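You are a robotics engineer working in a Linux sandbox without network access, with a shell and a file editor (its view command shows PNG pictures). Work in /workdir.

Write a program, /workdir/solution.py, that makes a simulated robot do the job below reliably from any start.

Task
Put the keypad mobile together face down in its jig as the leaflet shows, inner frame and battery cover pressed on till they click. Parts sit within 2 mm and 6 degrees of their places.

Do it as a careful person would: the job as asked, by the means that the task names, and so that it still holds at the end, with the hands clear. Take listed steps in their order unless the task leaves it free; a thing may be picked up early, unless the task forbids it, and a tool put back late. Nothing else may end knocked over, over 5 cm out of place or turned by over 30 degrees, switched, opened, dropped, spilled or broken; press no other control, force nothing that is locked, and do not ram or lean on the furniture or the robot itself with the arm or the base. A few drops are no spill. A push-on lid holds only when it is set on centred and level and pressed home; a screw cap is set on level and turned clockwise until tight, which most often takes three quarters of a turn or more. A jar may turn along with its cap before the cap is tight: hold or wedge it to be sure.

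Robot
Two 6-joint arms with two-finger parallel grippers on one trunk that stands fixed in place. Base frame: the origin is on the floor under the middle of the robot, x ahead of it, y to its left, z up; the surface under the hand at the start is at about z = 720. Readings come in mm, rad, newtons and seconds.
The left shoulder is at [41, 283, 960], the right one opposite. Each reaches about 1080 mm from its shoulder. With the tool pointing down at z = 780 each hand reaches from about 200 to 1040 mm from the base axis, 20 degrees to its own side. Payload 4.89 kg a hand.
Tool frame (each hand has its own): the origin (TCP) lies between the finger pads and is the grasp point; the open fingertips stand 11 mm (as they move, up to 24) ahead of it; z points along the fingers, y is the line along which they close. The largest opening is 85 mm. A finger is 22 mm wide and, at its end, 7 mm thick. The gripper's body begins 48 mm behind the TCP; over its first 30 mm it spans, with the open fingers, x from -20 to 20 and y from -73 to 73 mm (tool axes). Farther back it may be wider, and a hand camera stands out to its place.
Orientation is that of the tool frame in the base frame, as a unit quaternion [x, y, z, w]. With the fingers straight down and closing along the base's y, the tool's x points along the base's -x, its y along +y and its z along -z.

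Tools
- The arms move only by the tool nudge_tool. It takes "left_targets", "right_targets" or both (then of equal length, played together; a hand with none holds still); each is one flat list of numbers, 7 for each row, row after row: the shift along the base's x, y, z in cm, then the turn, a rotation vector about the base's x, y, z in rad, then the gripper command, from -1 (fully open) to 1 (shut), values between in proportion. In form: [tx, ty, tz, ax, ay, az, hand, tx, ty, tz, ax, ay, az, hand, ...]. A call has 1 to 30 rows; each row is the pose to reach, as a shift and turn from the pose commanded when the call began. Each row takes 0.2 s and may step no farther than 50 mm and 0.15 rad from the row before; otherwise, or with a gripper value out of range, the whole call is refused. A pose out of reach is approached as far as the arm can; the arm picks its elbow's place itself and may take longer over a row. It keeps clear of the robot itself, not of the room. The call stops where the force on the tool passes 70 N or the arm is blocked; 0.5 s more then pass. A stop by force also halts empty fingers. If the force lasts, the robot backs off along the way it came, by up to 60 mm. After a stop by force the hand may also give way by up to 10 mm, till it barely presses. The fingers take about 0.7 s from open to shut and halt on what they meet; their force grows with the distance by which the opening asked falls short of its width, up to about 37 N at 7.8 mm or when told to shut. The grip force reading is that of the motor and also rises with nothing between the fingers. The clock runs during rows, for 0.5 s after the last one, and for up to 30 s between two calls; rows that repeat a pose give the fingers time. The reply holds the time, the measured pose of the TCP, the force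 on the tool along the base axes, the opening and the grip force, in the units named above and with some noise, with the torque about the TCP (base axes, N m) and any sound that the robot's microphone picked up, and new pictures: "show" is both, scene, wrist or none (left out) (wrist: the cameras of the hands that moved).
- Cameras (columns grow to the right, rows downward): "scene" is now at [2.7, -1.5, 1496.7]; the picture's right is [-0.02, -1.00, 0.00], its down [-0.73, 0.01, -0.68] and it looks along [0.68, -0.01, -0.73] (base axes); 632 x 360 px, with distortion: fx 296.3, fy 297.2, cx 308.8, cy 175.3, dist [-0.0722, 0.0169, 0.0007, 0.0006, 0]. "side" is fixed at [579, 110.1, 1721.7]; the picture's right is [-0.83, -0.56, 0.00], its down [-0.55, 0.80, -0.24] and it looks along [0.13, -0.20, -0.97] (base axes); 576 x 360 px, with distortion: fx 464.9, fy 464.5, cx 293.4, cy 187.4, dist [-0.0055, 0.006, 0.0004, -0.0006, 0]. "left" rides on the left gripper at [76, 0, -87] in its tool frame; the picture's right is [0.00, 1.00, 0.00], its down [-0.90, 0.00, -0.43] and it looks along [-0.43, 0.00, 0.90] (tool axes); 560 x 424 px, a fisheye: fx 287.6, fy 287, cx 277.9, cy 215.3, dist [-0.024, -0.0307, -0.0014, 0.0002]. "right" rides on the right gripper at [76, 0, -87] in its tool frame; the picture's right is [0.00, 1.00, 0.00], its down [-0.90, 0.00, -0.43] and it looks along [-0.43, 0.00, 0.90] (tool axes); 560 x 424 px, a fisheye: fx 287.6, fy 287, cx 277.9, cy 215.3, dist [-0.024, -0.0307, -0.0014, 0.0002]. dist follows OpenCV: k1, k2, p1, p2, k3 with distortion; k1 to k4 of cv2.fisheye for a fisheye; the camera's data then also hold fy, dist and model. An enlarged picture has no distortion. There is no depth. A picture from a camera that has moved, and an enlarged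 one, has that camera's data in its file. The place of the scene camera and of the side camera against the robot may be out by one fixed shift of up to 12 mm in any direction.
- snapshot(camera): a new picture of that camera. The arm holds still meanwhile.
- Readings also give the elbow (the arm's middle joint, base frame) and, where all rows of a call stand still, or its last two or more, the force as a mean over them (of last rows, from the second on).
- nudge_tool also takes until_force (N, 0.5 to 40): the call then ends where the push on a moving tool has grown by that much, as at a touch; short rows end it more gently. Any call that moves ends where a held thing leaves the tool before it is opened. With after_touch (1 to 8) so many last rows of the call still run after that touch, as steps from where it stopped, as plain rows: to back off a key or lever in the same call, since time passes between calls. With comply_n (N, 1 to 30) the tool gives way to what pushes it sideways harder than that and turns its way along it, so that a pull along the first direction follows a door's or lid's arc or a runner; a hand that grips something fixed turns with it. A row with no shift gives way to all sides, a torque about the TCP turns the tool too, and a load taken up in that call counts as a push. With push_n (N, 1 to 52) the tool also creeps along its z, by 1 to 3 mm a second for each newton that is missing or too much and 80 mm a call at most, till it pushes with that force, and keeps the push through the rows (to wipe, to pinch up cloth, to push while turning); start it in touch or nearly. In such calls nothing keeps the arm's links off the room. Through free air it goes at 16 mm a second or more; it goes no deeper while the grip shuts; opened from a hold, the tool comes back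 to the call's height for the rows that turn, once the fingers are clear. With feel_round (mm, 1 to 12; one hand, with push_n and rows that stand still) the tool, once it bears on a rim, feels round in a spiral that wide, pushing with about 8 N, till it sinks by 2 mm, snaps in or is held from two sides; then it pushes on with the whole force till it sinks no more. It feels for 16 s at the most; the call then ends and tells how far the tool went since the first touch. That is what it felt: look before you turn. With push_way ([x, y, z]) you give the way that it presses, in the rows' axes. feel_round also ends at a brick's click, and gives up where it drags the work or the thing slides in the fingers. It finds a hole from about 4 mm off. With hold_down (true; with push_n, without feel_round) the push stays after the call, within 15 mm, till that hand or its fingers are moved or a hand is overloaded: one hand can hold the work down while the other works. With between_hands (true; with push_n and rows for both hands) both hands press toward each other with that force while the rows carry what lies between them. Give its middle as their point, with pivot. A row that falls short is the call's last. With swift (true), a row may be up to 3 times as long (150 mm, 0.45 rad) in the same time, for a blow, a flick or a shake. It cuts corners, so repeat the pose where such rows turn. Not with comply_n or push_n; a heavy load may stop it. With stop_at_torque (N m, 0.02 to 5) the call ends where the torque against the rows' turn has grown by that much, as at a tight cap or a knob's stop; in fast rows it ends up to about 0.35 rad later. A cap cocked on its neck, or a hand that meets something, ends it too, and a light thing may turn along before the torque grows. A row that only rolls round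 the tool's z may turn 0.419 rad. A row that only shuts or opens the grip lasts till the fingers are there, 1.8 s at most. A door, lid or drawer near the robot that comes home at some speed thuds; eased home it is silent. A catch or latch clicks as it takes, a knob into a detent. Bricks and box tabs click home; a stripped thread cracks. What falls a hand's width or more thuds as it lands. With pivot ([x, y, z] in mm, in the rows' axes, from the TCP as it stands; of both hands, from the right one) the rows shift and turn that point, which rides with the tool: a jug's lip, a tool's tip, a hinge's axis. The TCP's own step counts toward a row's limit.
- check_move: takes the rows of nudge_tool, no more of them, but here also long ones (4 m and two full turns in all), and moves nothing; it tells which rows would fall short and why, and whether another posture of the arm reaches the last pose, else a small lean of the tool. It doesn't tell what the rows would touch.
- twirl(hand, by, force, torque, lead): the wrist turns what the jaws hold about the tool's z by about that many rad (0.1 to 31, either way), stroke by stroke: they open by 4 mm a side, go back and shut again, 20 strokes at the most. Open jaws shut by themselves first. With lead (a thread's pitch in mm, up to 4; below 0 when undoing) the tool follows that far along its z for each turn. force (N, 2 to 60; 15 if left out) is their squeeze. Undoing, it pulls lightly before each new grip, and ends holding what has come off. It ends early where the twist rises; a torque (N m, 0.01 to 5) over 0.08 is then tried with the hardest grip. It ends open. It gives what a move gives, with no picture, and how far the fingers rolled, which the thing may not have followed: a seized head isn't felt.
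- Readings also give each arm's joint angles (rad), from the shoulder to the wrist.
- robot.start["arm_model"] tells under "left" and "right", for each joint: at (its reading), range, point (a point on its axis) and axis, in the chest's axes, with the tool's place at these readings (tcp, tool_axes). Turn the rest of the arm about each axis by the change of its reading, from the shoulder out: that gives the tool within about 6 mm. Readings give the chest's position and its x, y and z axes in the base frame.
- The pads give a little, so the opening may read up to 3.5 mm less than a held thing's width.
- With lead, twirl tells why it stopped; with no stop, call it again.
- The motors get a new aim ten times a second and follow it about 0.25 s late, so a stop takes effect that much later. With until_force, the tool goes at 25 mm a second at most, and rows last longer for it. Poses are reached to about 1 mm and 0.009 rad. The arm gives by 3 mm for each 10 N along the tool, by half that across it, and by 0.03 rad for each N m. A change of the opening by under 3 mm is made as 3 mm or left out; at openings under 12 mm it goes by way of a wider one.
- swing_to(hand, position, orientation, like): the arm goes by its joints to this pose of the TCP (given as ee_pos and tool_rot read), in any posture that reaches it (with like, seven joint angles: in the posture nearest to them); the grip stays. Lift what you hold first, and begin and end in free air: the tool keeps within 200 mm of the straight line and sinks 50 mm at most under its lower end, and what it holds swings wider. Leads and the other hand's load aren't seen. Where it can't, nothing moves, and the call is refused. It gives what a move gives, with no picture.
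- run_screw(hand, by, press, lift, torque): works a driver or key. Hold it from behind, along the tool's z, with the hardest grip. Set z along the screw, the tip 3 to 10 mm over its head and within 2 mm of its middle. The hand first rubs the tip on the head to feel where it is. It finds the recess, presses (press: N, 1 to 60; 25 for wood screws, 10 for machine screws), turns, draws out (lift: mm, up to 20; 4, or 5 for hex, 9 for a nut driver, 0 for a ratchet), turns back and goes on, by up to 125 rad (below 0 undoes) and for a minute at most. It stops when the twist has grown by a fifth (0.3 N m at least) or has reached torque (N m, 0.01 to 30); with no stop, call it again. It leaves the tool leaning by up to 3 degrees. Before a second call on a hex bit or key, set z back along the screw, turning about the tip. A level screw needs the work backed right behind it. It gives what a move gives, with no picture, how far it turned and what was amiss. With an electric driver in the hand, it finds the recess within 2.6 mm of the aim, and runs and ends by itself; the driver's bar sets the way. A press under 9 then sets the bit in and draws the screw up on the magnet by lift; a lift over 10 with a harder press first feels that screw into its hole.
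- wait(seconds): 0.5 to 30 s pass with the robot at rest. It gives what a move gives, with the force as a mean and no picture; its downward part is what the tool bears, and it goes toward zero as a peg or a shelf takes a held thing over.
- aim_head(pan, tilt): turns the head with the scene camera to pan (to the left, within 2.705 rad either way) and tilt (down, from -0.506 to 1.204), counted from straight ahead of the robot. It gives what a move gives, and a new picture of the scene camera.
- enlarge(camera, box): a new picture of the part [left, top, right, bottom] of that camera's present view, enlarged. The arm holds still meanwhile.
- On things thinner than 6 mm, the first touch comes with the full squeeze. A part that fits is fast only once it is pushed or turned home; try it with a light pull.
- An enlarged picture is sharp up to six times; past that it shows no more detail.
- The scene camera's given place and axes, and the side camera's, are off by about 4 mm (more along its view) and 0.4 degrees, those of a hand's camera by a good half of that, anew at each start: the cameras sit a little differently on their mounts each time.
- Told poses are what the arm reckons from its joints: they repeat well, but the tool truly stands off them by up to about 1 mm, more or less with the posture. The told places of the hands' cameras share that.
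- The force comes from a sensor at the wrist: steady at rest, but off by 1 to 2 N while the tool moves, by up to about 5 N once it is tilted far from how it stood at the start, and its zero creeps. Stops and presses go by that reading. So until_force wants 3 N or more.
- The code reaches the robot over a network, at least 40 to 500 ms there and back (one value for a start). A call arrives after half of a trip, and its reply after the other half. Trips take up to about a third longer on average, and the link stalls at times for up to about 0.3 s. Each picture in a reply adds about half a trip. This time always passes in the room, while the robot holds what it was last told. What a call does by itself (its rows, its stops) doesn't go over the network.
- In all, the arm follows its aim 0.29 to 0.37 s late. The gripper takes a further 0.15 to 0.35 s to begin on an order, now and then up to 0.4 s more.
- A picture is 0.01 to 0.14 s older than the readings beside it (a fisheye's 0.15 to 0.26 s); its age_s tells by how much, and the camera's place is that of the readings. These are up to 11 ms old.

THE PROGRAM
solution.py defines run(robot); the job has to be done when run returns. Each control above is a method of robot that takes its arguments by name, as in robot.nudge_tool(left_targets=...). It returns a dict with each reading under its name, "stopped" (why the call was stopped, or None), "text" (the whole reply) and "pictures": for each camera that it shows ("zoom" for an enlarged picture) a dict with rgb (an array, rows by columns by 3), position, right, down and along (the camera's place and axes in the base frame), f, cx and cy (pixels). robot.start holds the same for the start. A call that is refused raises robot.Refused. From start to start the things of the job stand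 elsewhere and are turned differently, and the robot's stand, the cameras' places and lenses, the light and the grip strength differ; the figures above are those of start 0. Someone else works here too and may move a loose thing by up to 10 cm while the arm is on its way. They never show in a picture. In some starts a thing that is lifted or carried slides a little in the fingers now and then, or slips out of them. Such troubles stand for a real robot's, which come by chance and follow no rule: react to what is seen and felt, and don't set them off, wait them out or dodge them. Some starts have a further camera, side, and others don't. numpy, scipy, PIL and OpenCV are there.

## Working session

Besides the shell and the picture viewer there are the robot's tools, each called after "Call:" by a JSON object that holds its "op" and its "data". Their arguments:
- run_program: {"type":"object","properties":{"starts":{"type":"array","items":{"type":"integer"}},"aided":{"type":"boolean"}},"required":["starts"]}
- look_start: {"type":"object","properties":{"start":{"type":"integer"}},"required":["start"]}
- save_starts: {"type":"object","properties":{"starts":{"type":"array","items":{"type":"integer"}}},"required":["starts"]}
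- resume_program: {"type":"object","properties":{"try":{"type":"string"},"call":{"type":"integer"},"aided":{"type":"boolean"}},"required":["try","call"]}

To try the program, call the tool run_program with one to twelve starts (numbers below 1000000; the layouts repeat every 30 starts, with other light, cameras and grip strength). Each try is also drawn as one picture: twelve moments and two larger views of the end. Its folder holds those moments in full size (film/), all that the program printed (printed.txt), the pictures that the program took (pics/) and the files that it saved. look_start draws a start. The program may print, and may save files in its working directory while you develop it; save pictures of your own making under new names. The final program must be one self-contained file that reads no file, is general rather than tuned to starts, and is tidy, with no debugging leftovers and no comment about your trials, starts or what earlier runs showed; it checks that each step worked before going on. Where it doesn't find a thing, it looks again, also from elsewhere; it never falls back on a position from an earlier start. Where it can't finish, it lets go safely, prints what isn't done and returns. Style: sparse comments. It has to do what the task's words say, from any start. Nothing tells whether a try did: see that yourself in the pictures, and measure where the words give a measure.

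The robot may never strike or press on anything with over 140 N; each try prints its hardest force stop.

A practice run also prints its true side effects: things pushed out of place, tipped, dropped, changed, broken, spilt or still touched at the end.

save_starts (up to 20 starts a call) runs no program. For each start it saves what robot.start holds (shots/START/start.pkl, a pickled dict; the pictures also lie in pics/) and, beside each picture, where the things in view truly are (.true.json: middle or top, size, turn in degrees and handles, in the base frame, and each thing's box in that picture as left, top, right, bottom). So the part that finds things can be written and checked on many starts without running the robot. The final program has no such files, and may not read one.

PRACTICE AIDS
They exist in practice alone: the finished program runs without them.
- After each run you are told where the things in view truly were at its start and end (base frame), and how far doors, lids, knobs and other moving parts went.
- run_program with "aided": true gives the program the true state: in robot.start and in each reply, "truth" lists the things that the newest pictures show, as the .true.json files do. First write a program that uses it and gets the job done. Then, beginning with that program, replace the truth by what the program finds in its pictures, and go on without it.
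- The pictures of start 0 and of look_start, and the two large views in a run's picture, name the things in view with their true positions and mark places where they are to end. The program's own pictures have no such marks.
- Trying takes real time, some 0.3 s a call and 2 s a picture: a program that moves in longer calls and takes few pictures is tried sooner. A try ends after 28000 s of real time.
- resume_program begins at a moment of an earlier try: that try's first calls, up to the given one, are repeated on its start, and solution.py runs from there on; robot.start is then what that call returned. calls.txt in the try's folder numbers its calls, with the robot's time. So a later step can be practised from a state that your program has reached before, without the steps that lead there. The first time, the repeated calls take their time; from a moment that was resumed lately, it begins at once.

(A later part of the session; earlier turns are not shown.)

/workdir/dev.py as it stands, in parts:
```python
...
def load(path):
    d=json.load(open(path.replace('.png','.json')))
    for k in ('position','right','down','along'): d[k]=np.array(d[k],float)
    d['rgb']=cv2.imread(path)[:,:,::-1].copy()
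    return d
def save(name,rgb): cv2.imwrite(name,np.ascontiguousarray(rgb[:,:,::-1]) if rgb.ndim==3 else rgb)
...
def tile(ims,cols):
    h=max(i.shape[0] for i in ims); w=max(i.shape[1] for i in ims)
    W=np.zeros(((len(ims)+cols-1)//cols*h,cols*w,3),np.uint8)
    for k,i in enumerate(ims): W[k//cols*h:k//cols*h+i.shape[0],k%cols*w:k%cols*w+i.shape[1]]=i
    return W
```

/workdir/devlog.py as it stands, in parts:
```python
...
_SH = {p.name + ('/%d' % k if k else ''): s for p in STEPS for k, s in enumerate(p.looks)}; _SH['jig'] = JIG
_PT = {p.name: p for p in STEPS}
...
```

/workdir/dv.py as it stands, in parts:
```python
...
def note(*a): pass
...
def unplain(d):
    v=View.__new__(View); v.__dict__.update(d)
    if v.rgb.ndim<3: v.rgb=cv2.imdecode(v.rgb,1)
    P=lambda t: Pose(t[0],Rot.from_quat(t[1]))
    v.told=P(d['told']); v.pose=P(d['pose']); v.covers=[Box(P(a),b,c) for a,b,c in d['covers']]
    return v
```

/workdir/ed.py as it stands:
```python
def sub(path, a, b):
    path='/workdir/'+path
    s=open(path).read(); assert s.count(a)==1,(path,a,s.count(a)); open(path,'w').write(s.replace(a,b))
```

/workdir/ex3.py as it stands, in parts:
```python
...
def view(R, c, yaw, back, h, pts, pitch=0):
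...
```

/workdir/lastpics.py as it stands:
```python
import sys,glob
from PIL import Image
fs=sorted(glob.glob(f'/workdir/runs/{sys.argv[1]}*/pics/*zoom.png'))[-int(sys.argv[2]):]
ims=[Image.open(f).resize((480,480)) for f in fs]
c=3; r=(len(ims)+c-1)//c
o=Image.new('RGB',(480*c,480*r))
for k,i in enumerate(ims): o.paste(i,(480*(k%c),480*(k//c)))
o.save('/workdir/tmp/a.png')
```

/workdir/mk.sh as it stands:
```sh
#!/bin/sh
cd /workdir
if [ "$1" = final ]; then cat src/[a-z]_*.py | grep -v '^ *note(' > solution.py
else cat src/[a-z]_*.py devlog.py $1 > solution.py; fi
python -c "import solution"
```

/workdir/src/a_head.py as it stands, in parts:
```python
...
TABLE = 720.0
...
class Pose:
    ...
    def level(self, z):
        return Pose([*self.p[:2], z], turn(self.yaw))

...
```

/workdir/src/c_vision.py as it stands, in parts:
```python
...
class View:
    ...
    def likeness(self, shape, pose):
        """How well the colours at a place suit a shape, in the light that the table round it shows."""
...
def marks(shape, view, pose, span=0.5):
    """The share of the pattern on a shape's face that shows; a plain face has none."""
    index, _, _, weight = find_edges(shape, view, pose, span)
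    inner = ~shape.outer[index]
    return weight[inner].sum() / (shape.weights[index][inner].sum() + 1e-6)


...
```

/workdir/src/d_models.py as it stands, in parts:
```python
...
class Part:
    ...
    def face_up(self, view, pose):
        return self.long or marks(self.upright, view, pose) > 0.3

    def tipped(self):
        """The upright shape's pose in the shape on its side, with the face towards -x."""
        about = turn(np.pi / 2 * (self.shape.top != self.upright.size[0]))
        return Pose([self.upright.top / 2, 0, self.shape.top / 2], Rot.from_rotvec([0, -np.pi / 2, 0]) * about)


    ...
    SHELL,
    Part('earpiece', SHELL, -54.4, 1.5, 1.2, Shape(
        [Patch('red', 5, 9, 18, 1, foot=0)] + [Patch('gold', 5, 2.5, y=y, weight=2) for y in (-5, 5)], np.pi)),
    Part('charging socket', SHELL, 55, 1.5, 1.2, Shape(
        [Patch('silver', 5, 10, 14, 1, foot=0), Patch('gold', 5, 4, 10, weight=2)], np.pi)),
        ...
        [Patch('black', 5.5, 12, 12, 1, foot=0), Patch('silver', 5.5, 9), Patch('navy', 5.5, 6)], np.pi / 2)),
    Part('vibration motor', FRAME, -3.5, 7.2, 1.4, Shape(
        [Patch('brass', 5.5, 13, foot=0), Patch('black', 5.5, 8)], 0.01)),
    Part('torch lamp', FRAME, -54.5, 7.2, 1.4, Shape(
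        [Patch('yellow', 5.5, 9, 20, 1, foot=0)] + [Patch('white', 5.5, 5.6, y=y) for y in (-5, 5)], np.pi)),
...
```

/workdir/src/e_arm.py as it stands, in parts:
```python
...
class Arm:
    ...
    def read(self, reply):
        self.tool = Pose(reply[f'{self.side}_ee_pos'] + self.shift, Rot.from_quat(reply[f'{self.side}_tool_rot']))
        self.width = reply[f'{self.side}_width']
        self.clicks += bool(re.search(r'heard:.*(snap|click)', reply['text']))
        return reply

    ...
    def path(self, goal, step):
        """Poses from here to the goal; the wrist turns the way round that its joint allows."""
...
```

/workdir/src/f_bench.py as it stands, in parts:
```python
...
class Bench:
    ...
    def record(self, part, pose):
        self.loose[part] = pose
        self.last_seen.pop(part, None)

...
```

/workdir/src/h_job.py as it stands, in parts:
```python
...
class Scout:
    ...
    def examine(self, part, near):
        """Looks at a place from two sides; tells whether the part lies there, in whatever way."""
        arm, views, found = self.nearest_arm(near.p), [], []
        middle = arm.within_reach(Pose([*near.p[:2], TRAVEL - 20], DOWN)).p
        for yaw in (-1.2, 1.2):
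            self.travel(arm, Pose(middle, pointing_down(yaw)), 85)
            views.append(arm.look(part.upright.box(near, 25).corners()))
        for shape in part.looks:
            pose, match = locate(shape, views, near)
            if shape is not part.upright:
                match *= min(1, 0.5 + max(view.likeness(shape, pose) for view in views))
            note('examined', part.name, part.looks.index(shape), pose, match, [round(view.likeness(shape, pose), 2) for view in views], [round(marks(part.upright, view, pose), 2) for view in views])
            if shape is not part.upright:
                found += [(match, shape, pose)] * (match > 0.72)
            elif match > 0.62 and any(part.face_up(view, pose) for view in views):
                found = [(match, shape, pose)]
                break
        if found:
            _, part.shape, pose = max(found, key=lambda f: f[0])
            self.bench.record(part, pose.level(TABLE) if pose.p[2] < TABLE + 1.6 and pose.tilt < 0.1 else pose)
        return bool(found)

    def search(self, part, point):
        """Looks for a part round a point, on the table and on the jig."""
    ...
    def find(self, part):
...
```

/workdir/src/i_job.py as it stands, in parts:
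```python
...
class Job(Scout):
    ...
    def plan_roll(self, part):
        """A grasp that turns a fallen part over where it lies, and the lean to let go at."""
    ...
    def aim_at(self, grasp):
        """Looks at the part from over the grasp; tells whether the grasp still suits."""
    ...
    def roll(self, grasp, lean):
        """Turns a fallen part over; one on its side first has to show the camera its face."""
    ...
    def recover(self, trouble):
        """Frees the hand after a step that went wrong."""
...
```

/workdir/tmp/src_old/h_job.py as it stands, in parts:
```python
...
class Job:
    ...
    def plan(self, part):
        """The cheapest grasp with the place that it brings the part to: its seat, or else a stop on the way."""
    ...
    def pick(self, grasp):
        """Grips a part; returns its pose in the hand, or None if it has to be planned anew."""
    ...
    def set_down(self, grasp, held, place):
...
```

```bash
cd /workdir && python - <<'E'
from ed import sub
sub('src/h_job.py','''            if shape is not part.upright:
                match *= min(1, 0.5 + max(view.likeness(shape, pose) for view in views))
            note('examined', part.name, part.looks.index(shape), pose, match, [round(view.likeness(shape, pose), 2) for view in views], [round(marks(part.upright, view, pose), 2) for view in views])
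            if shape is not part.upright:
                found += [(match, shape, pose)] * (match > 0.72)
            elif match > 0.62 and any(part.face_up(view, pose) for view in views):
                found = [(match, shape, pose)]
                break
        if found:
            _, part.shape, pose = max(found, key=lambda f: f[0])
            self.bench.record(part, pose.level(TABLE) if pose.p[2] < TABLE + 1.6 and pose.tilt < 0.1 else pose)
        return bool(found)
''','''            note('examined', part.name, part.looks.index(shape), pose, match, 'like', *[view.likeness(shape, pose) for view in views], 'marks', *[marks(part.upright, view, pose) for view in views])
            if shape is not part.upright:
                found.append((match * min(1, 0.5 + max(view.likeness(shape, pose) for view in views)), shape, pose))
            elif match > 0.62 and any(part.face_up(view, pose) for view in views):
                found.append((1, shape, pose))
                break
        match, shape, pose = max(found, key=lambda f: f[0], default=(0, None, None))
        if match > 0.72:
            part.shape = shape
            self.bench.record(part, pose.level(TABLE) if pose.p[2] < TABLE + 1.6 and pose.tilt < 0.1 else pose)
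        return match > 0.72
''')
E
cat > tmp/e4.py <<'E'
RESUME=('042_start31',47)
NAMES=['earpiece','charging socket','camera','vibration motor','torch lamp','ringer','display','keypad','battery']
def step(job,part):
    grasp=None
    try:
        grasp,lean=job.plan_roll(part)
        if grasp:
            if job.aim_at(grasp):
                job.roll(grasp,lean)
                return part not in job.bench.loose
        else:
            grasp,seat=job.plan(part)
            if job.aim_at(grasp): job.pick(grasp); job.set_down(grasp)
    except Trouble as t:
        print('   trouble',t); note('TROUBLE',t); job.failed[grasp and grasp.kind]+=1; job.recover(t)
def experiment(job):
    bench=job.bench
    for name in NAMES:
        part=_PT[name]; note('==',name); seq=[]
        try:
            for _ in range(5):
                job.find(part)
                if part.fallen: break
                part.shape=_SH[name+'?']=copy(part.upright)
                done=step(job,part); part.shape=part.upright
                if done: break
            for _ in range(10):
                job.find(part)
                seq.append(part.looks.index(part.shape))
                if not part.fallen: break
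                step(job,part)
        except Trouble as t: print('   trouble',t)
        print(name,seq)
E
./mk.sh tmp/e4.py
```

```text
(no output)
```

Call:
{"op": "resume_program", "data": {"try": "042_start31", "call": 47}}

```text
start 31: the program ran to its end; ended at 205 s after 30 calls; force stops 0; side effects: none; picture: runs/044_start31/film.png
truly, at the start (base frame, mm): blue front shell middle [693.0, -237.0, 725.0], turned -161.0 degrees; red earpiece middle [638.0, 27.0, 722.0], turned 41.0 degrees; silver charging socket middle [832.0, 88.0, 722.0], turned -64.0 degrees; white display middle [733.0, 18.0, 722.0], turned 144.0 degrees; grey keypad middle [913.0, 78.0, 723.0], turned 36.0 degrees; green main board middle [909.0, -84.0, 730.0], turned -79.0 degrees; yellow torch lamp middle [751.0, -328.0, 723.0], turned 57.0 degrees; black phone camera middle [693.0, -97.0, 723.0], turned 68.0 degrees; gold vibration motor middle [881.0, -323.0, 723.0], turned -23.0 degrees; orange ringer middle [637.0, -73.0, 723.0], turned -70.0 degrees; keypad mobile battery middle [870.0, -201.0, 723.0], turned -106.0 degrees; grey inner frame middle [560.0, -108.0, 725.0], turned -93.0 degrees; blue battery cover middle [723.0, 167.0, 724.0], turned 167.0 degrees; return label middle [823.0, 255.0, 795.0], turned -90.0 degrees; brown mailer right inner wall middle [672.0, 317.0, 721.0], turned to 0.0 degrees (shut 90.0, open 0.0); brown mailer right wall top middle [672.0, 349.0, 721.0], turned to 0.0 degrees (shut 90.0, open 0.0)
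truly, at the end (base frame, mm): blue front shell middle [693.0, -237.0, 725.0], turned -161.0 degrees; red earpiece middle [640.0, 26.0, 729.0], turned 40.0 degrees; silver charging socket middle [832.0, 88.0, 722.0], turned -64.0 degrees; white display middle [733.0, 18.0, 722.0], turned 144.0 degrees; grey keypad middle [913.0, 78.0, 723.0], turned 36.0 degrees; green main board middle [909.0, -84.0, 730.0], turned -79.0 degrees; yellow torch lamp middle [751.0, -328.0, 723.0], turned 57.0 degrees; black phone camera middle [693.0, -97.0, 723.0], turned 68.0 degrees; gold vibration motor middle [881.0, -323.0, 723.0], turned -23.0 degrees; orange ringer middle [637.0, -73.0, 723.0], turned -70.0 degrees; keypad mobile battery middle [870.0, -201.0, 723.0], turned -106.0 degrees; grey inner frame middle [560.0, -108.0, 725.0], turned -93.0 degrees; blue battery cover middle [723.0, 167.0, 724.0], turned 167.0 degrees; return label middle [823.0, 255.0, 795.0], turned -90.0 degrees; brown mailer right inner wall middle [672.0, 317.0, 721.0], turned to 0.0 degrees (shut 90.0, open 0.0); label feeder middle [866.0, 255.0, 757.0], turned -90.0 degrees
truly, parts that move: brown mailer right inner wall turns from 90 (shut) to 0 (open) degrees: 0 at the start, 0 to 0 on the way, 0 at the end; brown mailer right wall top turns from 90 (shut) to 0 (open) degrees: 0 at the start, 0 to 0 on the way, 0 at the end; brown mailer right lid wing turns from 90 (shut) to 0 (open) degrees: 0 at the start, 0 to 0 on the way, 0 at the end; brown mailer front wall turns from 90 (shut) to 0 (open) degrees: 0 at the start, 0 to 0 on the way, 0 at the end; brown mailer left front ear turns from 90 (shut) to 0 (open) degrees: -0 at the start, -0 to -0 on the way, -0 at the end; brown mailer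 right front ear turns from 90 (shut) to 0 (open) degrees: -0 at the start, -0 to -0 on the way, -0 at the end
solution.py:428: RuntimeWarning: invalid value encountered in divide
  slopes = np.stack([(misses(x + d, edges) - miss) / d.sum() for d in np.diag(tiny)], 1)
solution.py:433: RuntimeWarning: divide by zero encountered in power
  change = -np.linalg.solve(slopes.T @ (slopes * w[:, None]) + np.diag(slack**-2.0),
solution.py:434: RuntimeWarning: invalid value encountered in divide
  slopes.T @ (w * miss) + x / slack**2)
e "solution.py", line 1692, in experiment
    step(job,part)
    ~~~~^^^^^^^^^^
  File "solution.py", line 1670, in step
    job.roll(grasp,lean)
    ~~~~~~~~^^^^^^^^^^^^
  File "solution.py", line 1347, in roll
    face, match = spot(part.upright, view, pose @ part.tipped(), 1.5, 0, 0.5, 0.05)
                  ~~~~^^^^^^^^^^^^^^^^^^^^^^^^^^^^^^^^^^^^^^^^^^^^^^^^^^^^^^^^^^^^^
  File "solution.py", line 1576, in spot
    pose, match = _spot(shape, view, near, *a, **k)
                  ~~~~~^^^^^^^^^^^^^^^^^^^^^^^^^^^^
  File "solution.py", line 460, in spot
    pose, support, in_view, _ = fit(shape, [view], guess, slack, spans)
                                ~~~^^^^^^^^^^^^^^^^^^^^^^^^^^^^^^^^^^^^
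  File "solution.py", line 419, in fit
    edges = [(view, find_edges(shape, view, nudged(guess, x), span)) for view in views]
                                            ~~~~~~^^^^^^^^^^
  File "solution.py", line 396, in nudged
    return pose @ Pose(change[:3], Rot.from_rotvec(change[3:6]))
           ~~~~~^~~~~~~~~~~~~~~~~~~~~~~~~~~~~~~~~~~~~~~~~~~~~~~~
  File "solution.py", line 31, in __matmul__
    return Pose(self.apply(other.p), self.r * other.r)
                                     ~~~~~~~^~~~~~~~~
  File "scipy/spatial/transform/_rotation.pyx", line 2692, in scipy.spatial.transform._rotation.Rotation.__mul__
  File "scipy/spatial/transform/_rotation.pyx", line 870, in scipy.spatial.transform._rotation.Rotation.__init__
ValueError: Found zero norm quaternions in `quat`.

real 61s cpu 11s
```

```bash
cd /workdir && cut -c1-170 runs/044_start31/notes.txt | grep -v "locate"; python lastpics.py 044_start31 6
```

```text
[47] == earpiece
[47] plan_roll 1.92 ('right', 3, np.float64(66.0))
[51]   spot#0 aim_at earpiece? [639.68  25.22 720.13] y40.6 t0.0 d [ 1.68 -1.78  0.13] m 0.95
[55] gripped 8.80 h 0.23 floor 720.78
[59] rolled [0.54 0.51 0.25]
[61] -- find earpiece
[65]   spot#1 search earpiece [646.18 -69.64 719.84] y19.4 t0.1 d [  6.5  -94.86  -0.16] m 0.26
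[65]   spot#2 search earpiece/1 [646.67 -71.23 720.14] y19.4 t0.1 d [  6.99 -96.45   0.14] m 0.36
[65]   spot#3 search earpiece/2 [640.35  24.85 720.03] y0.1 t0.0 d [ 0.67 -0.36  0.03] m 0.23
[65]   spot#4 search earpiece/3 [640.1   25.88 719.97] y-50.9 t0.7 d [ 0.42  0.66 -0.03] m 0.98
[72] examined earpiece 0 [639.1   26.99 722.04] y28.3 t6.1 0.25 like 0.41 0.27 marks 0.25 0.37
[72] examined earpiece 1 [639.3   26.81 721.7 ] y28.7 t2.3 0.26 like 0.41 0.26 marks 0.17 0.38
[72] examined earpiece 2 [643.4   29.09 729.59] y-50.2 t4.2 0.44 like 0.47 0.41 marks 0.12 0.05
[72] examined earpiece 3 [640.35  25.99 720.99] y-48.7 t1.1 0.87 like 0.96 0.90 marks 0.20 0.11
[72] plan_roll 11.92 ('right', 0, np.float64(66.0))
[76]   spot#21 aim_at earpiece/3 [640.84  25.54 720.  ] y-49.0 t0.0 d [ 0.48 -0.46 -0.  ] m 0.95
```

View /workdir/tmp/a.png

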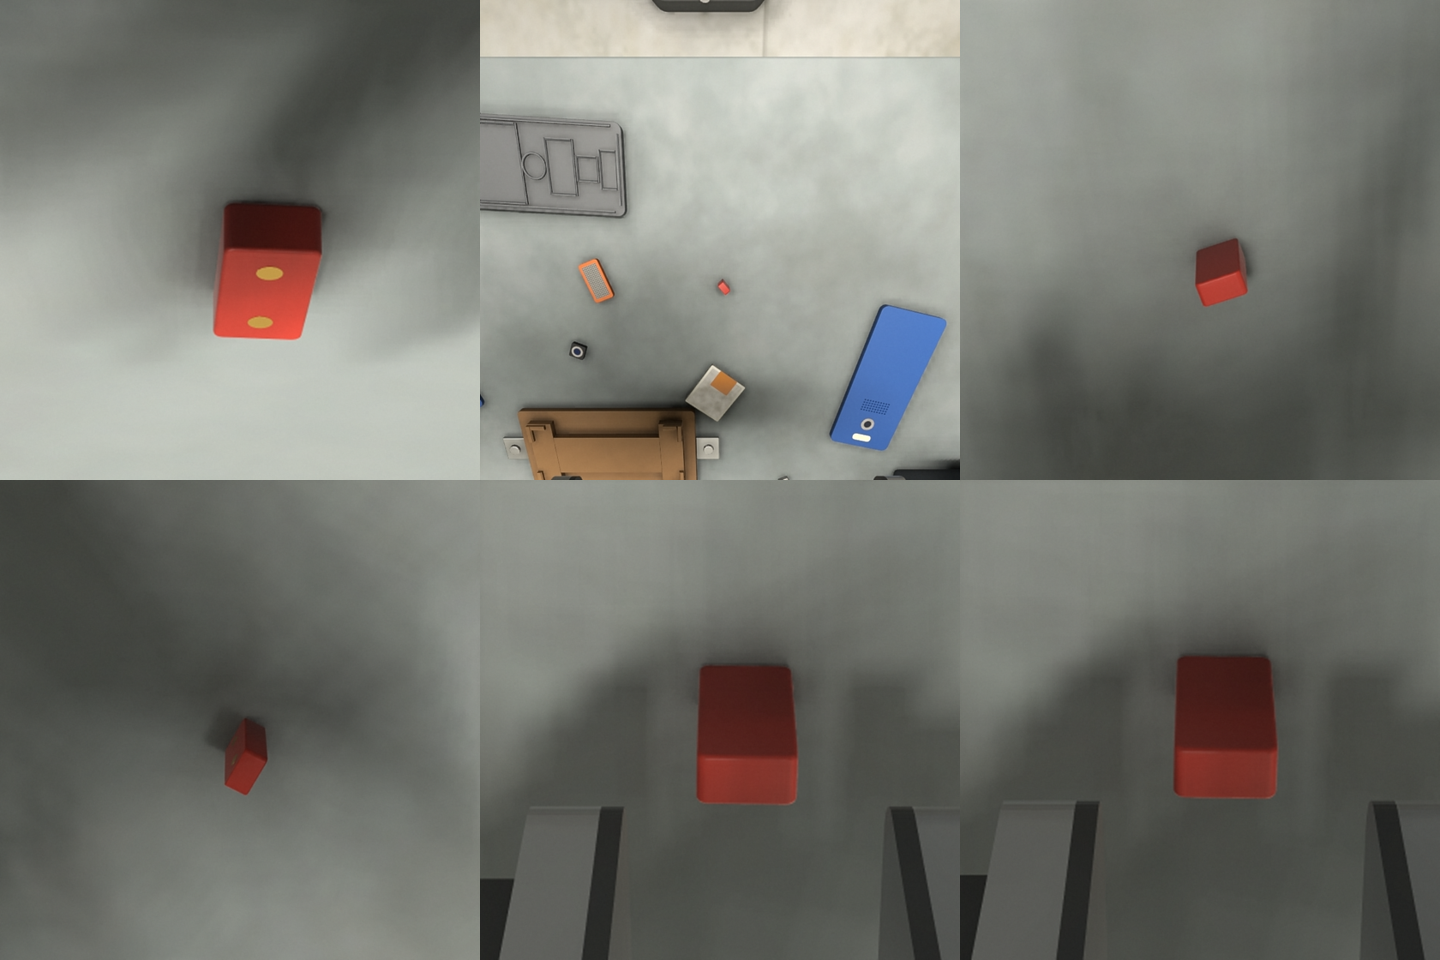

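```bash
cd /workdir && python - <<'E'
from ed import sub
sub('src/i_job.py',"pose @ part.tipped(), 1.5, 0, 0.5, 0.05)","pose @ part.tipped(), 1.5, 0.01, 0.5, 0.05)")
E
./mk.sh tmp/e4.py
```

```text
(no output)
```

Call:
{"op": "resume_program", "data": {"try": "042_start31", "call": 47}}

```text
start 31: the program ran to its end; ended at 2853 s after 920 calls; force stops 0; side effects: none; picture: runs/045_start31/film.png
truly, at the start (base frame, mm): blue front shell middle [693.0, -237.0, 725.0], turned -161.0 degrees; red earpiece middle [638.0, 27.0, 722.0], turned 41.0 degrees; silver charging socket middle [832.0, 88.0, 722.0], turned -64.0 degrees; white display middle [733.0, 18.0, 722.0], turned 144.0 degrees; grey keypad middle [913.0, 78.0, 723.0], turned 36.0 degrees; green main board middle [909.0, -84.0, 730.0], turned -79.0 degrees; yellow torch lamp middle [751.0, -328.0, 723.0], turned 57.0 degrees; black phone camera middle [693.0, -97.0, 723.0], turned 68.0 degrees; gold vibration motor middle [881.0, -323.0, 723.0], turned -23.0 degrees; orange ringer middle [637.0, -73.0, 723.0], turned -70.0 degrees; keypad mobile battery middle [870.0, -201.0, 723.0], turned -106.0 degrees; grey inner frame middle [560.0, -108.0, 725.0], turned -93.0 degrees; blue battery cover middle [723.0, 167.0, 724.0], turned 167.0 degrees; return label middle [823.0, 255.0, 795.0], turned -90.0 degrees; brown mailer right inner wall middle [672.0, 317.0, 721.0], turned to 0.0 degrees (shut 90.0, open 0.0); brown mailer right wall top middle [672.0, 349.0, 721.0], turned to 0.0 degrees (shut 90.0, open 0.0)
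truly, at the end (base frame, mm): blue front shell middle [693.0, -237.0, 725.0], turned -161.0 degrees; red earpiece middle [648.0, 20.0, 722.0], turned 37.0 degrees; silver charging socket middle [681.0, -50.0, 725.0], turned 90.0 degrees; white display middle [640.0, -134.0, 722.0], turned -89.0 degrees; grey keypad middle [589.0, 38.0, 723.0], turned -90.0 degrees; green main board middle [909.0, -84.0, 730.0], turned -79.0 degrees; yellow torch lamp middle [752.0, -326.0, 723.0], turned 57.0 degrees; black phone camera middle [690.0, -109.0, 723.0], turned 58.0 degrees; orange ringer middle [640.0, -80.0, 723.0], turned -89.0 degrees; keypad mobile battery middle [656.0, 63.0, 723.0], turned -93.0 degrees; grey inner frame middle [560.0, -108.0, 725.0], turned -93.0 degrees; blue battery cover middle [723.0, 167.0, 724.0], turned 167.0 degrees; return label middle [823.0, 255.0, 795.0], turned -90.0 degrees; brown mailer right inner wall middle [672.0, 317.0, 721.0], turned to 0.0 degrees (shut 90.0, open 0.0); label feeder middle [866.0, 255.0, 757.0], turned -90.0 degrees; brown mailer right wall top middle [672.0, 349.0, 721.0], turned to 0.0 degrees (shut 90.0, open 0.0)
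truly, parts that move: brown mailer right inner wall turns from 90 (shut) to 0 (open) degrees: 0 at the start, 0 to 0 on the way, 0 at the end; brown mailer right wall top turns from 90 (shut) to 0 (open) degrees: 0 at the start, 0 to 0 on the way, 0 at the end; brown mailer front wall turns from 90 (shut) to 0 (open) degrees: 0 at the start, 0 to 0 on the way, 0 at the end; brown mailer left front ear turns from 90 (shut) to 0 (open) degrees: -0 at the start, -0 to -0 on the way, -0 at the end; brown mailer right front ear turns from 90 (shut) to 0 (open) degrees: -0 at the start, -0 to -0 on the way, -0 at the end; brown mailer right lid wing turns from 90 (shut) to 0 (open) degrees: 0 at the start, 0 to 0 on the way, 0 at the end; brown mailer right back ear turns from 90 (shut) to 0 (open) degrees: 0 at the start, 0 to 0 on the way, 0 at the end; brown mailer right outer wall turns from 90 (shut) to 0 (open) degrees: -0 at the start, -0 to -0 on the way, -0 at the end
earpiece [1, 3, 0]
   trouble something stands in the way to the charging socket
   trouble something stands in the way to the charging socket
   trouble something stands in the way to the charging socket
   trouble something stands in the way to the charging socket
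   trouble something stands in the way to the charging socket
   trouble something stands in the way to the charging socket
   trouble something stands in the way to the charging socket
   trouble something stands in the way to the charging socket
charging socket [3, 3, 3, 3, 3, 3, 3, 3, 3, 3]
camera [0]
   trouble the vibration motor is not to be seen
vibration motor []
torch lamp [2, 0]
ringer [2, 2, 2, 0]
   trouble the display is not where it was
   trouble the display is not to be seen
display [1]
keypad [0]
battery [1, 0]
real 2795s cpu 1232s
```

```bash
cd /workdir && cut -c1-150 runs/045_start31/notes.txt | grep -v "locate\|search\|charted\|-- find\|gripped" | awk '!/examined/ || ($0 ~ / 0\.[6-9][0-9] like| 1\.00 like/)' | sed -n 1,75p
```

```text
[47] == earpiece
[47] plan_roll 1.92 ('right', 3, np.float64(66.0))
[51]   spot#0 aim_at earpiece? [639.65  25.29 720.12] y40.6 t0.0 d [ 1.65 -1.71  0.12] m 0.99
[62] rolled [0.37 0.24 0.35]
[75] examined earpiece 0 [645.23  19.05 720.5 ] y40.7 t5.7 0.61 like 0.94 0.95 marks 0.00 0.00
[75] examined earpiece 1 [645.23  19.06 720.5 ] y40.7 t5.6 0.87 like 0.97 0.98 marks 0.00 0.00
[75] plan_roll 1.92 ('right', 3, np.float64(66.0))
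[80]   spot#21 aim_at earpiece/1 [647.14  17.79 720.09] y40.5 t0.0 d [ 1.91 -1.27  0.09] m 1.00
[88] rolled [0.32 0.48 0.35]
[101] examined earpiece 3 [648.33  19.81 720.54] y-53.4 t1.2 0.78 like 0.96 0.97 marks 0.13 0.07
[101] plan_roll 11.92 ('right', 0, np.float64(66.0))
[105]   spot#42 aim_at earpiece/3 [648.54  19.09 720.  ] y-53.4 t0.0 d [ 0.21 -0.72  0.  ] m 0.90
[106]   spot#43 roll earpiece [650.08  16.94 728.43] y36.6 t90.4 d [ 0.04 -0.14 -0.57] m 0.88
[106] face 0.88 1.00
[114] rolled [0.2  0.31 0.35]
[127] examined earpiece 0 [648.33  19.92 720.57] y37.1 t3.7 0.99 like 0.96 0.97 marks 1.00 1.00
[127] == charging socket
[127] plan_roll 100 None
[127] plan 31.00 left False q 0 lean 0.00 shift 0.00 skew 0.00
[132]   spot#60 aim_at charging socket? [832.25  87.69 719.99] y-63.9 t0.0 d [ 1.25 -0.31 -0.01] m 1.00
[144] plan_roll 12.92 ('right', 0, np.float64(66.0))
[149]   spot#61 aim_at charging socket? [680.59 -51.34 720.07] y-90.0 t0.0 d [ 0.67 -1.    0.07] m 0.99
[157] rolled [-0.02  0.54  0.21]
[170] examined charging socket 2 [680.83 -50.25 719.96] y-90.0 t2.0 0.71 like 0.64 0.60 marks 0.03 0.10
[178] examined charging socket 3 [764.45 -18.72 710.97] y0.3 t14.1 0.63 like 0.52 0.89 marks 0.17 0.14
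[186] examined charging socket 3 [763.57 -20.65 715.61] y-179.9 t11.9 0.61 like 0.67 0.89 marks 0.32 0.13
[201] chart 64s missing [] jig [789.92 -80.34 720.  ] y-90.0 t0.0
[220] examined charging socket 2 [804.   254.99 746.58] y-90.3 t15.3 0.73 like 0.22 0.52 marks 0.71 0.84
[220] examined charging socket 3 [802.47 253.24 741.45] y-90.2 t9.1 0.74 like 0.37 0.60 marks 0.86 0.00
[220] plan 107.80 left False q 2 lean -24.00 shift -7.50 skew 0.00
[224]   spot#158 aim_at charging socket/3 [809.16 251.98 741.87] y179.4 t9.1 d [ 6.7  -1.26  0.42] m 0.90
[224] plan 112.44 left False q 3 lean -20.00 shift -7.50 skew 0.00
[225] TROUBLE something stands in the way to the charging socket
[225] plan 112.44 left False q 1 lean 20.00 shift 7.50 skew 0.00
[230]   spot#159 aim_at charging socket/3 [801.68 263.53 739.84] y88.9 t9.0 d [-7.48 11.55 -2.04] m 0.92
[230] plan 138.18 left False q 0 lean -24.00 shift -7.50 skew 0.00
[234] TROUBLE something stands in the way to the charging socket
[234] plan 138.18 left False q 2 lean 24.00 shift 7.50 skew 0.00
[238] TROUBLE something stands in the way to the charging socket
[238] plan 150.18 left False q 0 lean -24.00 shift -7.50 skew 0.00
[242] TROUBLE something stands in the way to the charging socket
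[242] plan 150.18 left False q 2 lean 24.00 shift 7.50 skew 0.00
[246] TROUBLE something stands in the way to the charging socket
[246] plan 162.18 left False q 0 lean -24.00 shift -7.50 skew 0.00
[250] TROUBLE something stands in the way to the charging socket
[250] plan 162.18 left False q 2 lean 24.00 shift 7.50 skew 0.00
[254] TROUBLE something stands in the way to the charging socket
[254] plan 174.18 left False q 0 lean -24.00 shift -7.50 skew 0.00
[258] TROUBLE something stands in the way to the charging socket
[258] == camera
[258] plan_roll 8.90 ('left', 1, np.float64(56.0))
[262]   spot#160 aim_at camera? [694.05 -96.86 720.08] y-31.5 t0.0 d [1.05 1.14 0.08] m 0.76
[272] rolled [-0.33  0.4   0.4 ]
[286] examined camera 0 [ 689.94 -109.27  720.56] y-31.8 t2.6 0.91 like 0.91 0.89 marks 1.00 1.00
[286] == vibration motor
[286] plan_roll 53.52 ('right', 1, np.float64(66.0))
[290]   spot#174 aim_at vibration motor? [ 880.2  -322.54  720.13] y0.0 t0.0 d [-0.8   0.46  0.13] m 0.89
[298] rolled [ 0.07 -0.1   1.11]
[326] chart 55s missing ['charging socket', 'vibration motor'] jig [789.92 -80.34 720.  ] y-90.0 t0.0
[367] chart 59s missing ['vibration motor'] jig [789.92 -80.34 720.  ] y-90.0 t0.0
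[381] chart 57s missing ['charging socket', 'vibration motor'] jig [789.92 -80.34 720.  ] y-90.0 t0.0
[395] chart 60s missing ['charging socket'] jig [789.92 -80.34 720.  ] y-90.0 t0.0
[447] chart 60s missing ['charging socket', 'vibration motor'] jig [789.92 -80.34 720.  ] y-90.0 t0.0
[447] == torch lamp
[447] plan_roll 11.92 ('right', 2, np.float64(66.0))
[450]   spot#295 aim_at torch lamp? [ 750.19 -330.2   720.16] y57.0 t0.0 d [ 0.19 -1.2   0.16] m 0.98
[461] rolled [-0.06  0.38  0.24]
[475] examined torch lamp 2 [ 751.38 -328.68  720.8 ] y56.7 t1.2 0.88 like 0.05 0.48 marks 0.00 0.08
[475] plan_roll 50.09 ('right', 0, np.float64(56.0))
[479]   spot#316 aim_at torch lamp/2 [ 751.8  -327.73  719.98] y57.1 t0.0 d [ 0.42  0.94 -0.02] m 0.97
[480]   spot#317 roll torch lamp [ 753.38 -325.26  723.85] y-123.4 t91.3 d [ 0.08  0.17 -0.65] m 0.83
[480] face 0.83 1.00
[488] rolled [-0.4   0.01  0.47]
[501] examined torch lamp 0 [ 751.37 -326.61  720.43] y57.0 t1.6 0.98 like 0.30 0.62 marks 1.00 1.00
[501] == ringer
```

```bash
cd /workdir && cut -c1-150 runs/045_start31/notes.txt | grep -v "locate\|search\|charted\|-- find\|gripped\|chart " | awk '!/examined/ || ($0 ~ / 0\.[6-9][0-9] like| 1\.00 like/)' | sed -n '71,140p' | cut -c1-135; grep -n "search" runs/045_start31/notes.txt | grep "\[30[0-9]\]\|\[16[0-9]\]" | cut -c1-130
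```

```text
[506]   spot#326 aim_at ringer? [637.67 -75.78 719.99] y-69.8 t0.1 d [ 1.51 -1.93 -0.01] m 0.86
[515] rolled [0.18 0.4  0.32]
[528] examined ringer 2 [638.23 -73.96 720.68] y-72.2 t0.3 0.89 like 0.32 0.59 marks 0.00 0.12
[528] plan 30.00 right False q 0 lean 0.00 shift 0.00 skew 0.00
[532]   spot#342 aim_at ringer/2 [638.04 -74.04 719.85] y-72.2 t0.1 d [-0.19 -0.08 -0.15] m 0.89
[543] plan_roll 11.92 ('right', 0, np.float64(66.0))
[545]   spot#343 aim_at ringer/2 [640.15 -80.82 719.84] y-89.6 t0.1 d [ 0.24 -0.48 -0.16] m 0.91
[546]   spot#344 roll ringer [640.24 -83.52 727.96] y88.3 t90.8 d [ 0.07  0.06 -0.04] m 0.50
[546] face 0.50 0.01
[546] plan_roll 11.92 ('right', 0, np.float64(66.0))
[551]   spot#345 aim_at ringer/2 [640.12 -79.59 719.86] y90.4 t0.1 d [-0.03  1.23 -0.14] m 0.93
[559] rolled [-0.06  0.5   0.82]
[572] examined ringer 0 [639.72 -80.43 720.53] y-89.2 t0.3 0.95 like 0.82 0.90 marks 1.00 1.00
[572] == display
[572] plan 30.00 right False q 0 lean 0.00 shift 0.00 skew 0.00
[576]   spot#353 aim_at display? [732.81  18.49 720.61] y143.8 t0.0 d [1.28 0.03 0.61] m 0.97
[587] plan_roll 1.92 ('right', 0, np.float64(66.0))
[591]   spot#354 aim_at display? [ 639.75 -148.91  720.85] y90.3 t0.1 d [-0.17  1.43  0.85] m 1.00
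[599] rolled [0.28 0.47 0.79]
[612] examined display 1 [565.22 -94.93 723.85] y-3.0 t2.9 0.78 like 0.52 0.53 marks 0.03 0.03
[612] plan 93.62 right False q 1 lean -4.00 shift -8.00 skew 0.00
[616]   spot#365 aim_at display/1 [556.94 -94.64 723.84] y-2.4 t2.9 d [-8.28  0.28 -0.02] m 0.45
[616] TROUBLE the display is not where it was
[627] examined display 1 [565.3  -95.36 724.25] y-4.1 t7.5 0.64 like 0.46 0.61 marks 0.04 0.03
[652] examined display 1 [ 671.26 -245.22  716.97] y19.2 t9.5 0.68 like 0.21 0.46 marks 0.02 0.02
[770] examined display 1 [ 715.34 -229.31  719.06] y19.0 t0.5 0.84 like 0.19 0.18 marks 0.02 0.02
[778] examined display 1 [ 671.47 -245.76  719.84] y-160.9 t5.1 0.69 like 0.33 0.43 marks 0.10 0.00
[839] == keypad
[839] plan_roll 100 None
[839] plan 31.25 left False q 0 lean 0.00 shift -5.00 skew 0.00
[843]   spot#518 aim_at keypad? [913.53  77.98 719.93] y35.8 t0.0 d [ 0.45 -0.48 -0.07] m 0.94
[859] plan_roll 1.92 ('left', 2, np.float64(66.0))
[864]   spot#519 aim_at keypad? [589.32  57.79 720.  ] y90.1 t0.1 d [-0.6  -1.87  0.  ] m 0.88
[875] rolled [-0.73 -1.04  0.55]
[888] examined keypad 0 [589.06  38.63 716.45] y-89.7 t1.7 0.64 like 0.46 0.41 marks 0.23 0.46
[888] == battery
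[888] plan_roll 100 None
[888] plan 31.00 right False q 0 lean 0.00 shift 0.00 skew 0.00
[893]   spot#526 aim_at battery? [ 869.58 -201.77  720.21] y-106.2 t0.1 d [-0.42 -0.23  0.21] m 1.00
[905] plan_roll 2.92 ('left', 0, np.float64(66.0))
[910]   spot#527 aim_at battery? [659.26  89.34 720.18] y-90.2 t0.1 d [-0.66 -0.32  0.18] m 0.99
[922] rolled [-0.55 -1.05  0.45]
[935] examined battery 1 [657.89  79.11 720.32] y86.9 t0.3 0.86 like 0.64 0.86 marks 0.02 0.01
[935] plan_roll 1.92 ('left', 2, np.float64(66.0))
[940]   spot#542 aim_at battery/1 [657.83  78.38 720.43] y86.9 t0.0 d [-0.07 -0.73  0.43] m 0.96
[954] rolled [-0.71 -0.84  1.15]
[967] examined battery 0 [656.29  62.3  720.21] y-92.8 t0.3 0.96 like 0.82 0.80 marks 1.00 1.00
94:[163]   spot#62 search charging socket [680.12 -50.57 720.13] y0.2 t0.2 d [-0.47  0.77  0.13] m 0.35
95:[163]   spot#63 search charging socket [ 821.3  -153.81  727.65] y-95.3 t2.2 d [ 31.39 -73.47  -0.15] m 0.45
96:[163]   spot#64 search charging socket [ 813.67 -150.02  739.14] y-94.2 t1.8 d [ 23.76 -69.68  -0.36] m 0.51
97:[163]   spot#65 search charging socket/1 [713.11  15.32 719.91] y53.0 t0.1 d [32.52 66.66 -0.09] m 0.87
98:[163]   spot#66 search charging socket/1 [750.36 -22.32 726.92] y0.1 t1.9 d [-39.56  58.02  -0.88] m 0.72
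99:[163]   spot#67 search charging socket/1 [ 783.65 -168.93  739.2 ] y-93.6 t2.2 d [ -6.26 -88.59  -0.3 ] m 0.66
100:[163]   spot#68 search charging socket/2 [679.86 -50.72 719.84] y-90.2 t0.4 d [-0.73  0.62 -0.16] m 0.98
101:[163]   spot#69 search charging socket/2 [ 759.59 -140.35  727.33] y-179.9 t4.3 d [-30.33 -60.01  -0.47] m 0.86
102:[163]   spot#70 search charging socket/2 [754.45 -24.61 740.22] y179.6 t6.9 d [-35.46  55.73   0.72] m 0.95
103:[163]   spot#71 search charging socket/3 [681.04 -50.75 720.01] y-90.8 t0.2 d [0.45 0.59 0.01] m 0.84
104:[163]   spot#72 search charging socket/3 [755.63 -21.22 727.91] y178.8 t4.8 d [-34.29  59.12   0.11] m 0.91
105:[163]   spot#73 search charging socket/3 [754.16 -23.31 740.87] y179.6 t2.4 d [-35.76  57.03   1.37] m 0.73
270:[304]   spot#175 search vibration motor [1001.96 -278.42  720.4 ] y-0.0 t0.1 d [121.76  44.13   0.4 ] m 0.29
271:[304]   spot#176 search vibration motor/1 [ 879.73 -321.62  719.91] y0.0 t0.1 d [-0.47  0.93 -0.09] m 0.28
272:[304]   spot#177 search vibration motor/2 [ 877.91 -322.98  720.  ] y81.1 t0.1 d [-2.29 -0.44  0.  ] m 0.71
```

```bash
cd /workdir && sed -n '273,300p' runs/045_start31/notes.txt | grep "examined" | cut -c1-130; cat > tmp/m3.py <<'E'
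import sys; sys.path.insert(0,'/workdir')
from dv import *
import re
L=pickle.load(open('/workdir/runs/045_start31/log.pkl','rb'))['log']
N=open('/workdir/runs/045_start31/notes.txt').read().split('\n')
def ids(call):
    return [int(re.search(r'spot#(\d+)',l)[1]) for l in N if l.startswith('[%d] '%call) and 'spot#' in l]
sel=ids(170)[:2]+[177]+ids(312)[:2]+ids(311)[:2]+[ids(605)[0] if ids(605) else ids(604)[0] if ids(604) else ids(603)[0]]+ids(888)[:2]+ids(935)[:1]
ims=[]
for i in sel:
    im=cv2.resize(unplain(L[i]['view']).rgb,(400,400)); cv2.putText(im,'%d %s'%(i,L[i]['name']),(4,16),0,0.5,(255,255,0),1,cv2.LINE_AA); ims.append(im)
save('/workdir/tmp/a.png',tile(ims,4))
E
python tmp/m3.py
```

```text
[311] examined vibration motor 0 [ 881.52 -325.96  713.35] y81.1 t3.4 0.24 like 0.28 0.34 marks 0.27 0.19
[311] examined vibration motor 1 [ 880.08 -321.79  722.15] y81.2 t6.3 0.32 like 0.22 0.22 marks 0.23 0.00
[311] examined vibration motor 2 [ 880.62 -323.24  721.17] y86.0 t7.6 0.45 like 0.22 0.27 marks 0.33 0.00
```

View /workdir/tmp/a.png

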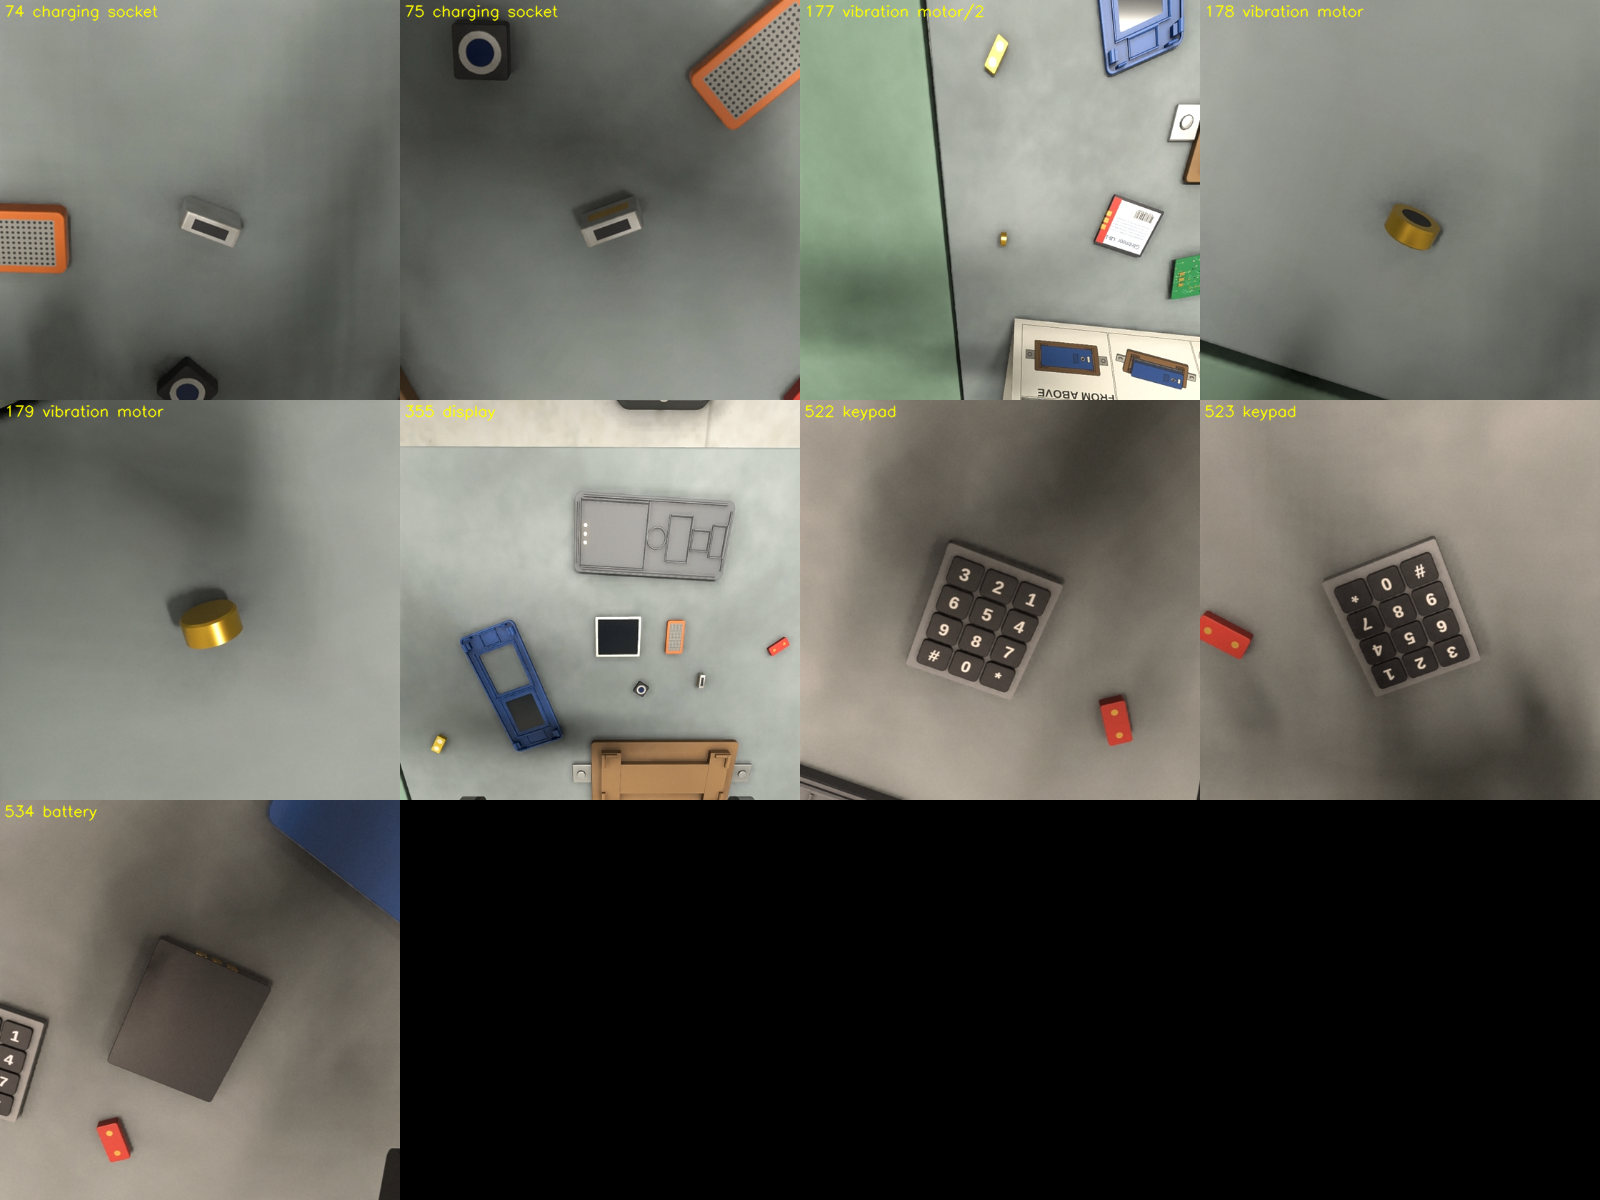

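```bash
cd /workdir && cat > tmp/m2.py <<'E'
import sys; sys.path.insert(0,'/workdir')
from dv import *
ims=[]
for f in sorted(glob.glob('/workdir/runs/042_*/log.pkl')+glob.glob('/workdir/runs/032_*/log.pkl')):
    for i,e in enumerate(pickle.load(open(f,'rb'))['log']):
        if e['who']=='aim_at' and e['match']>0.67 and e['name']=='charging socket':
            v=unplain(e['view']); ims.append(cv2.resize(v.rgb[140:420,140:420],(190,190)))
save('/workdir/tmp/a.png',tile(ims[:24],8))
E
python tmp/m2.py
```

```text
(no output)
```

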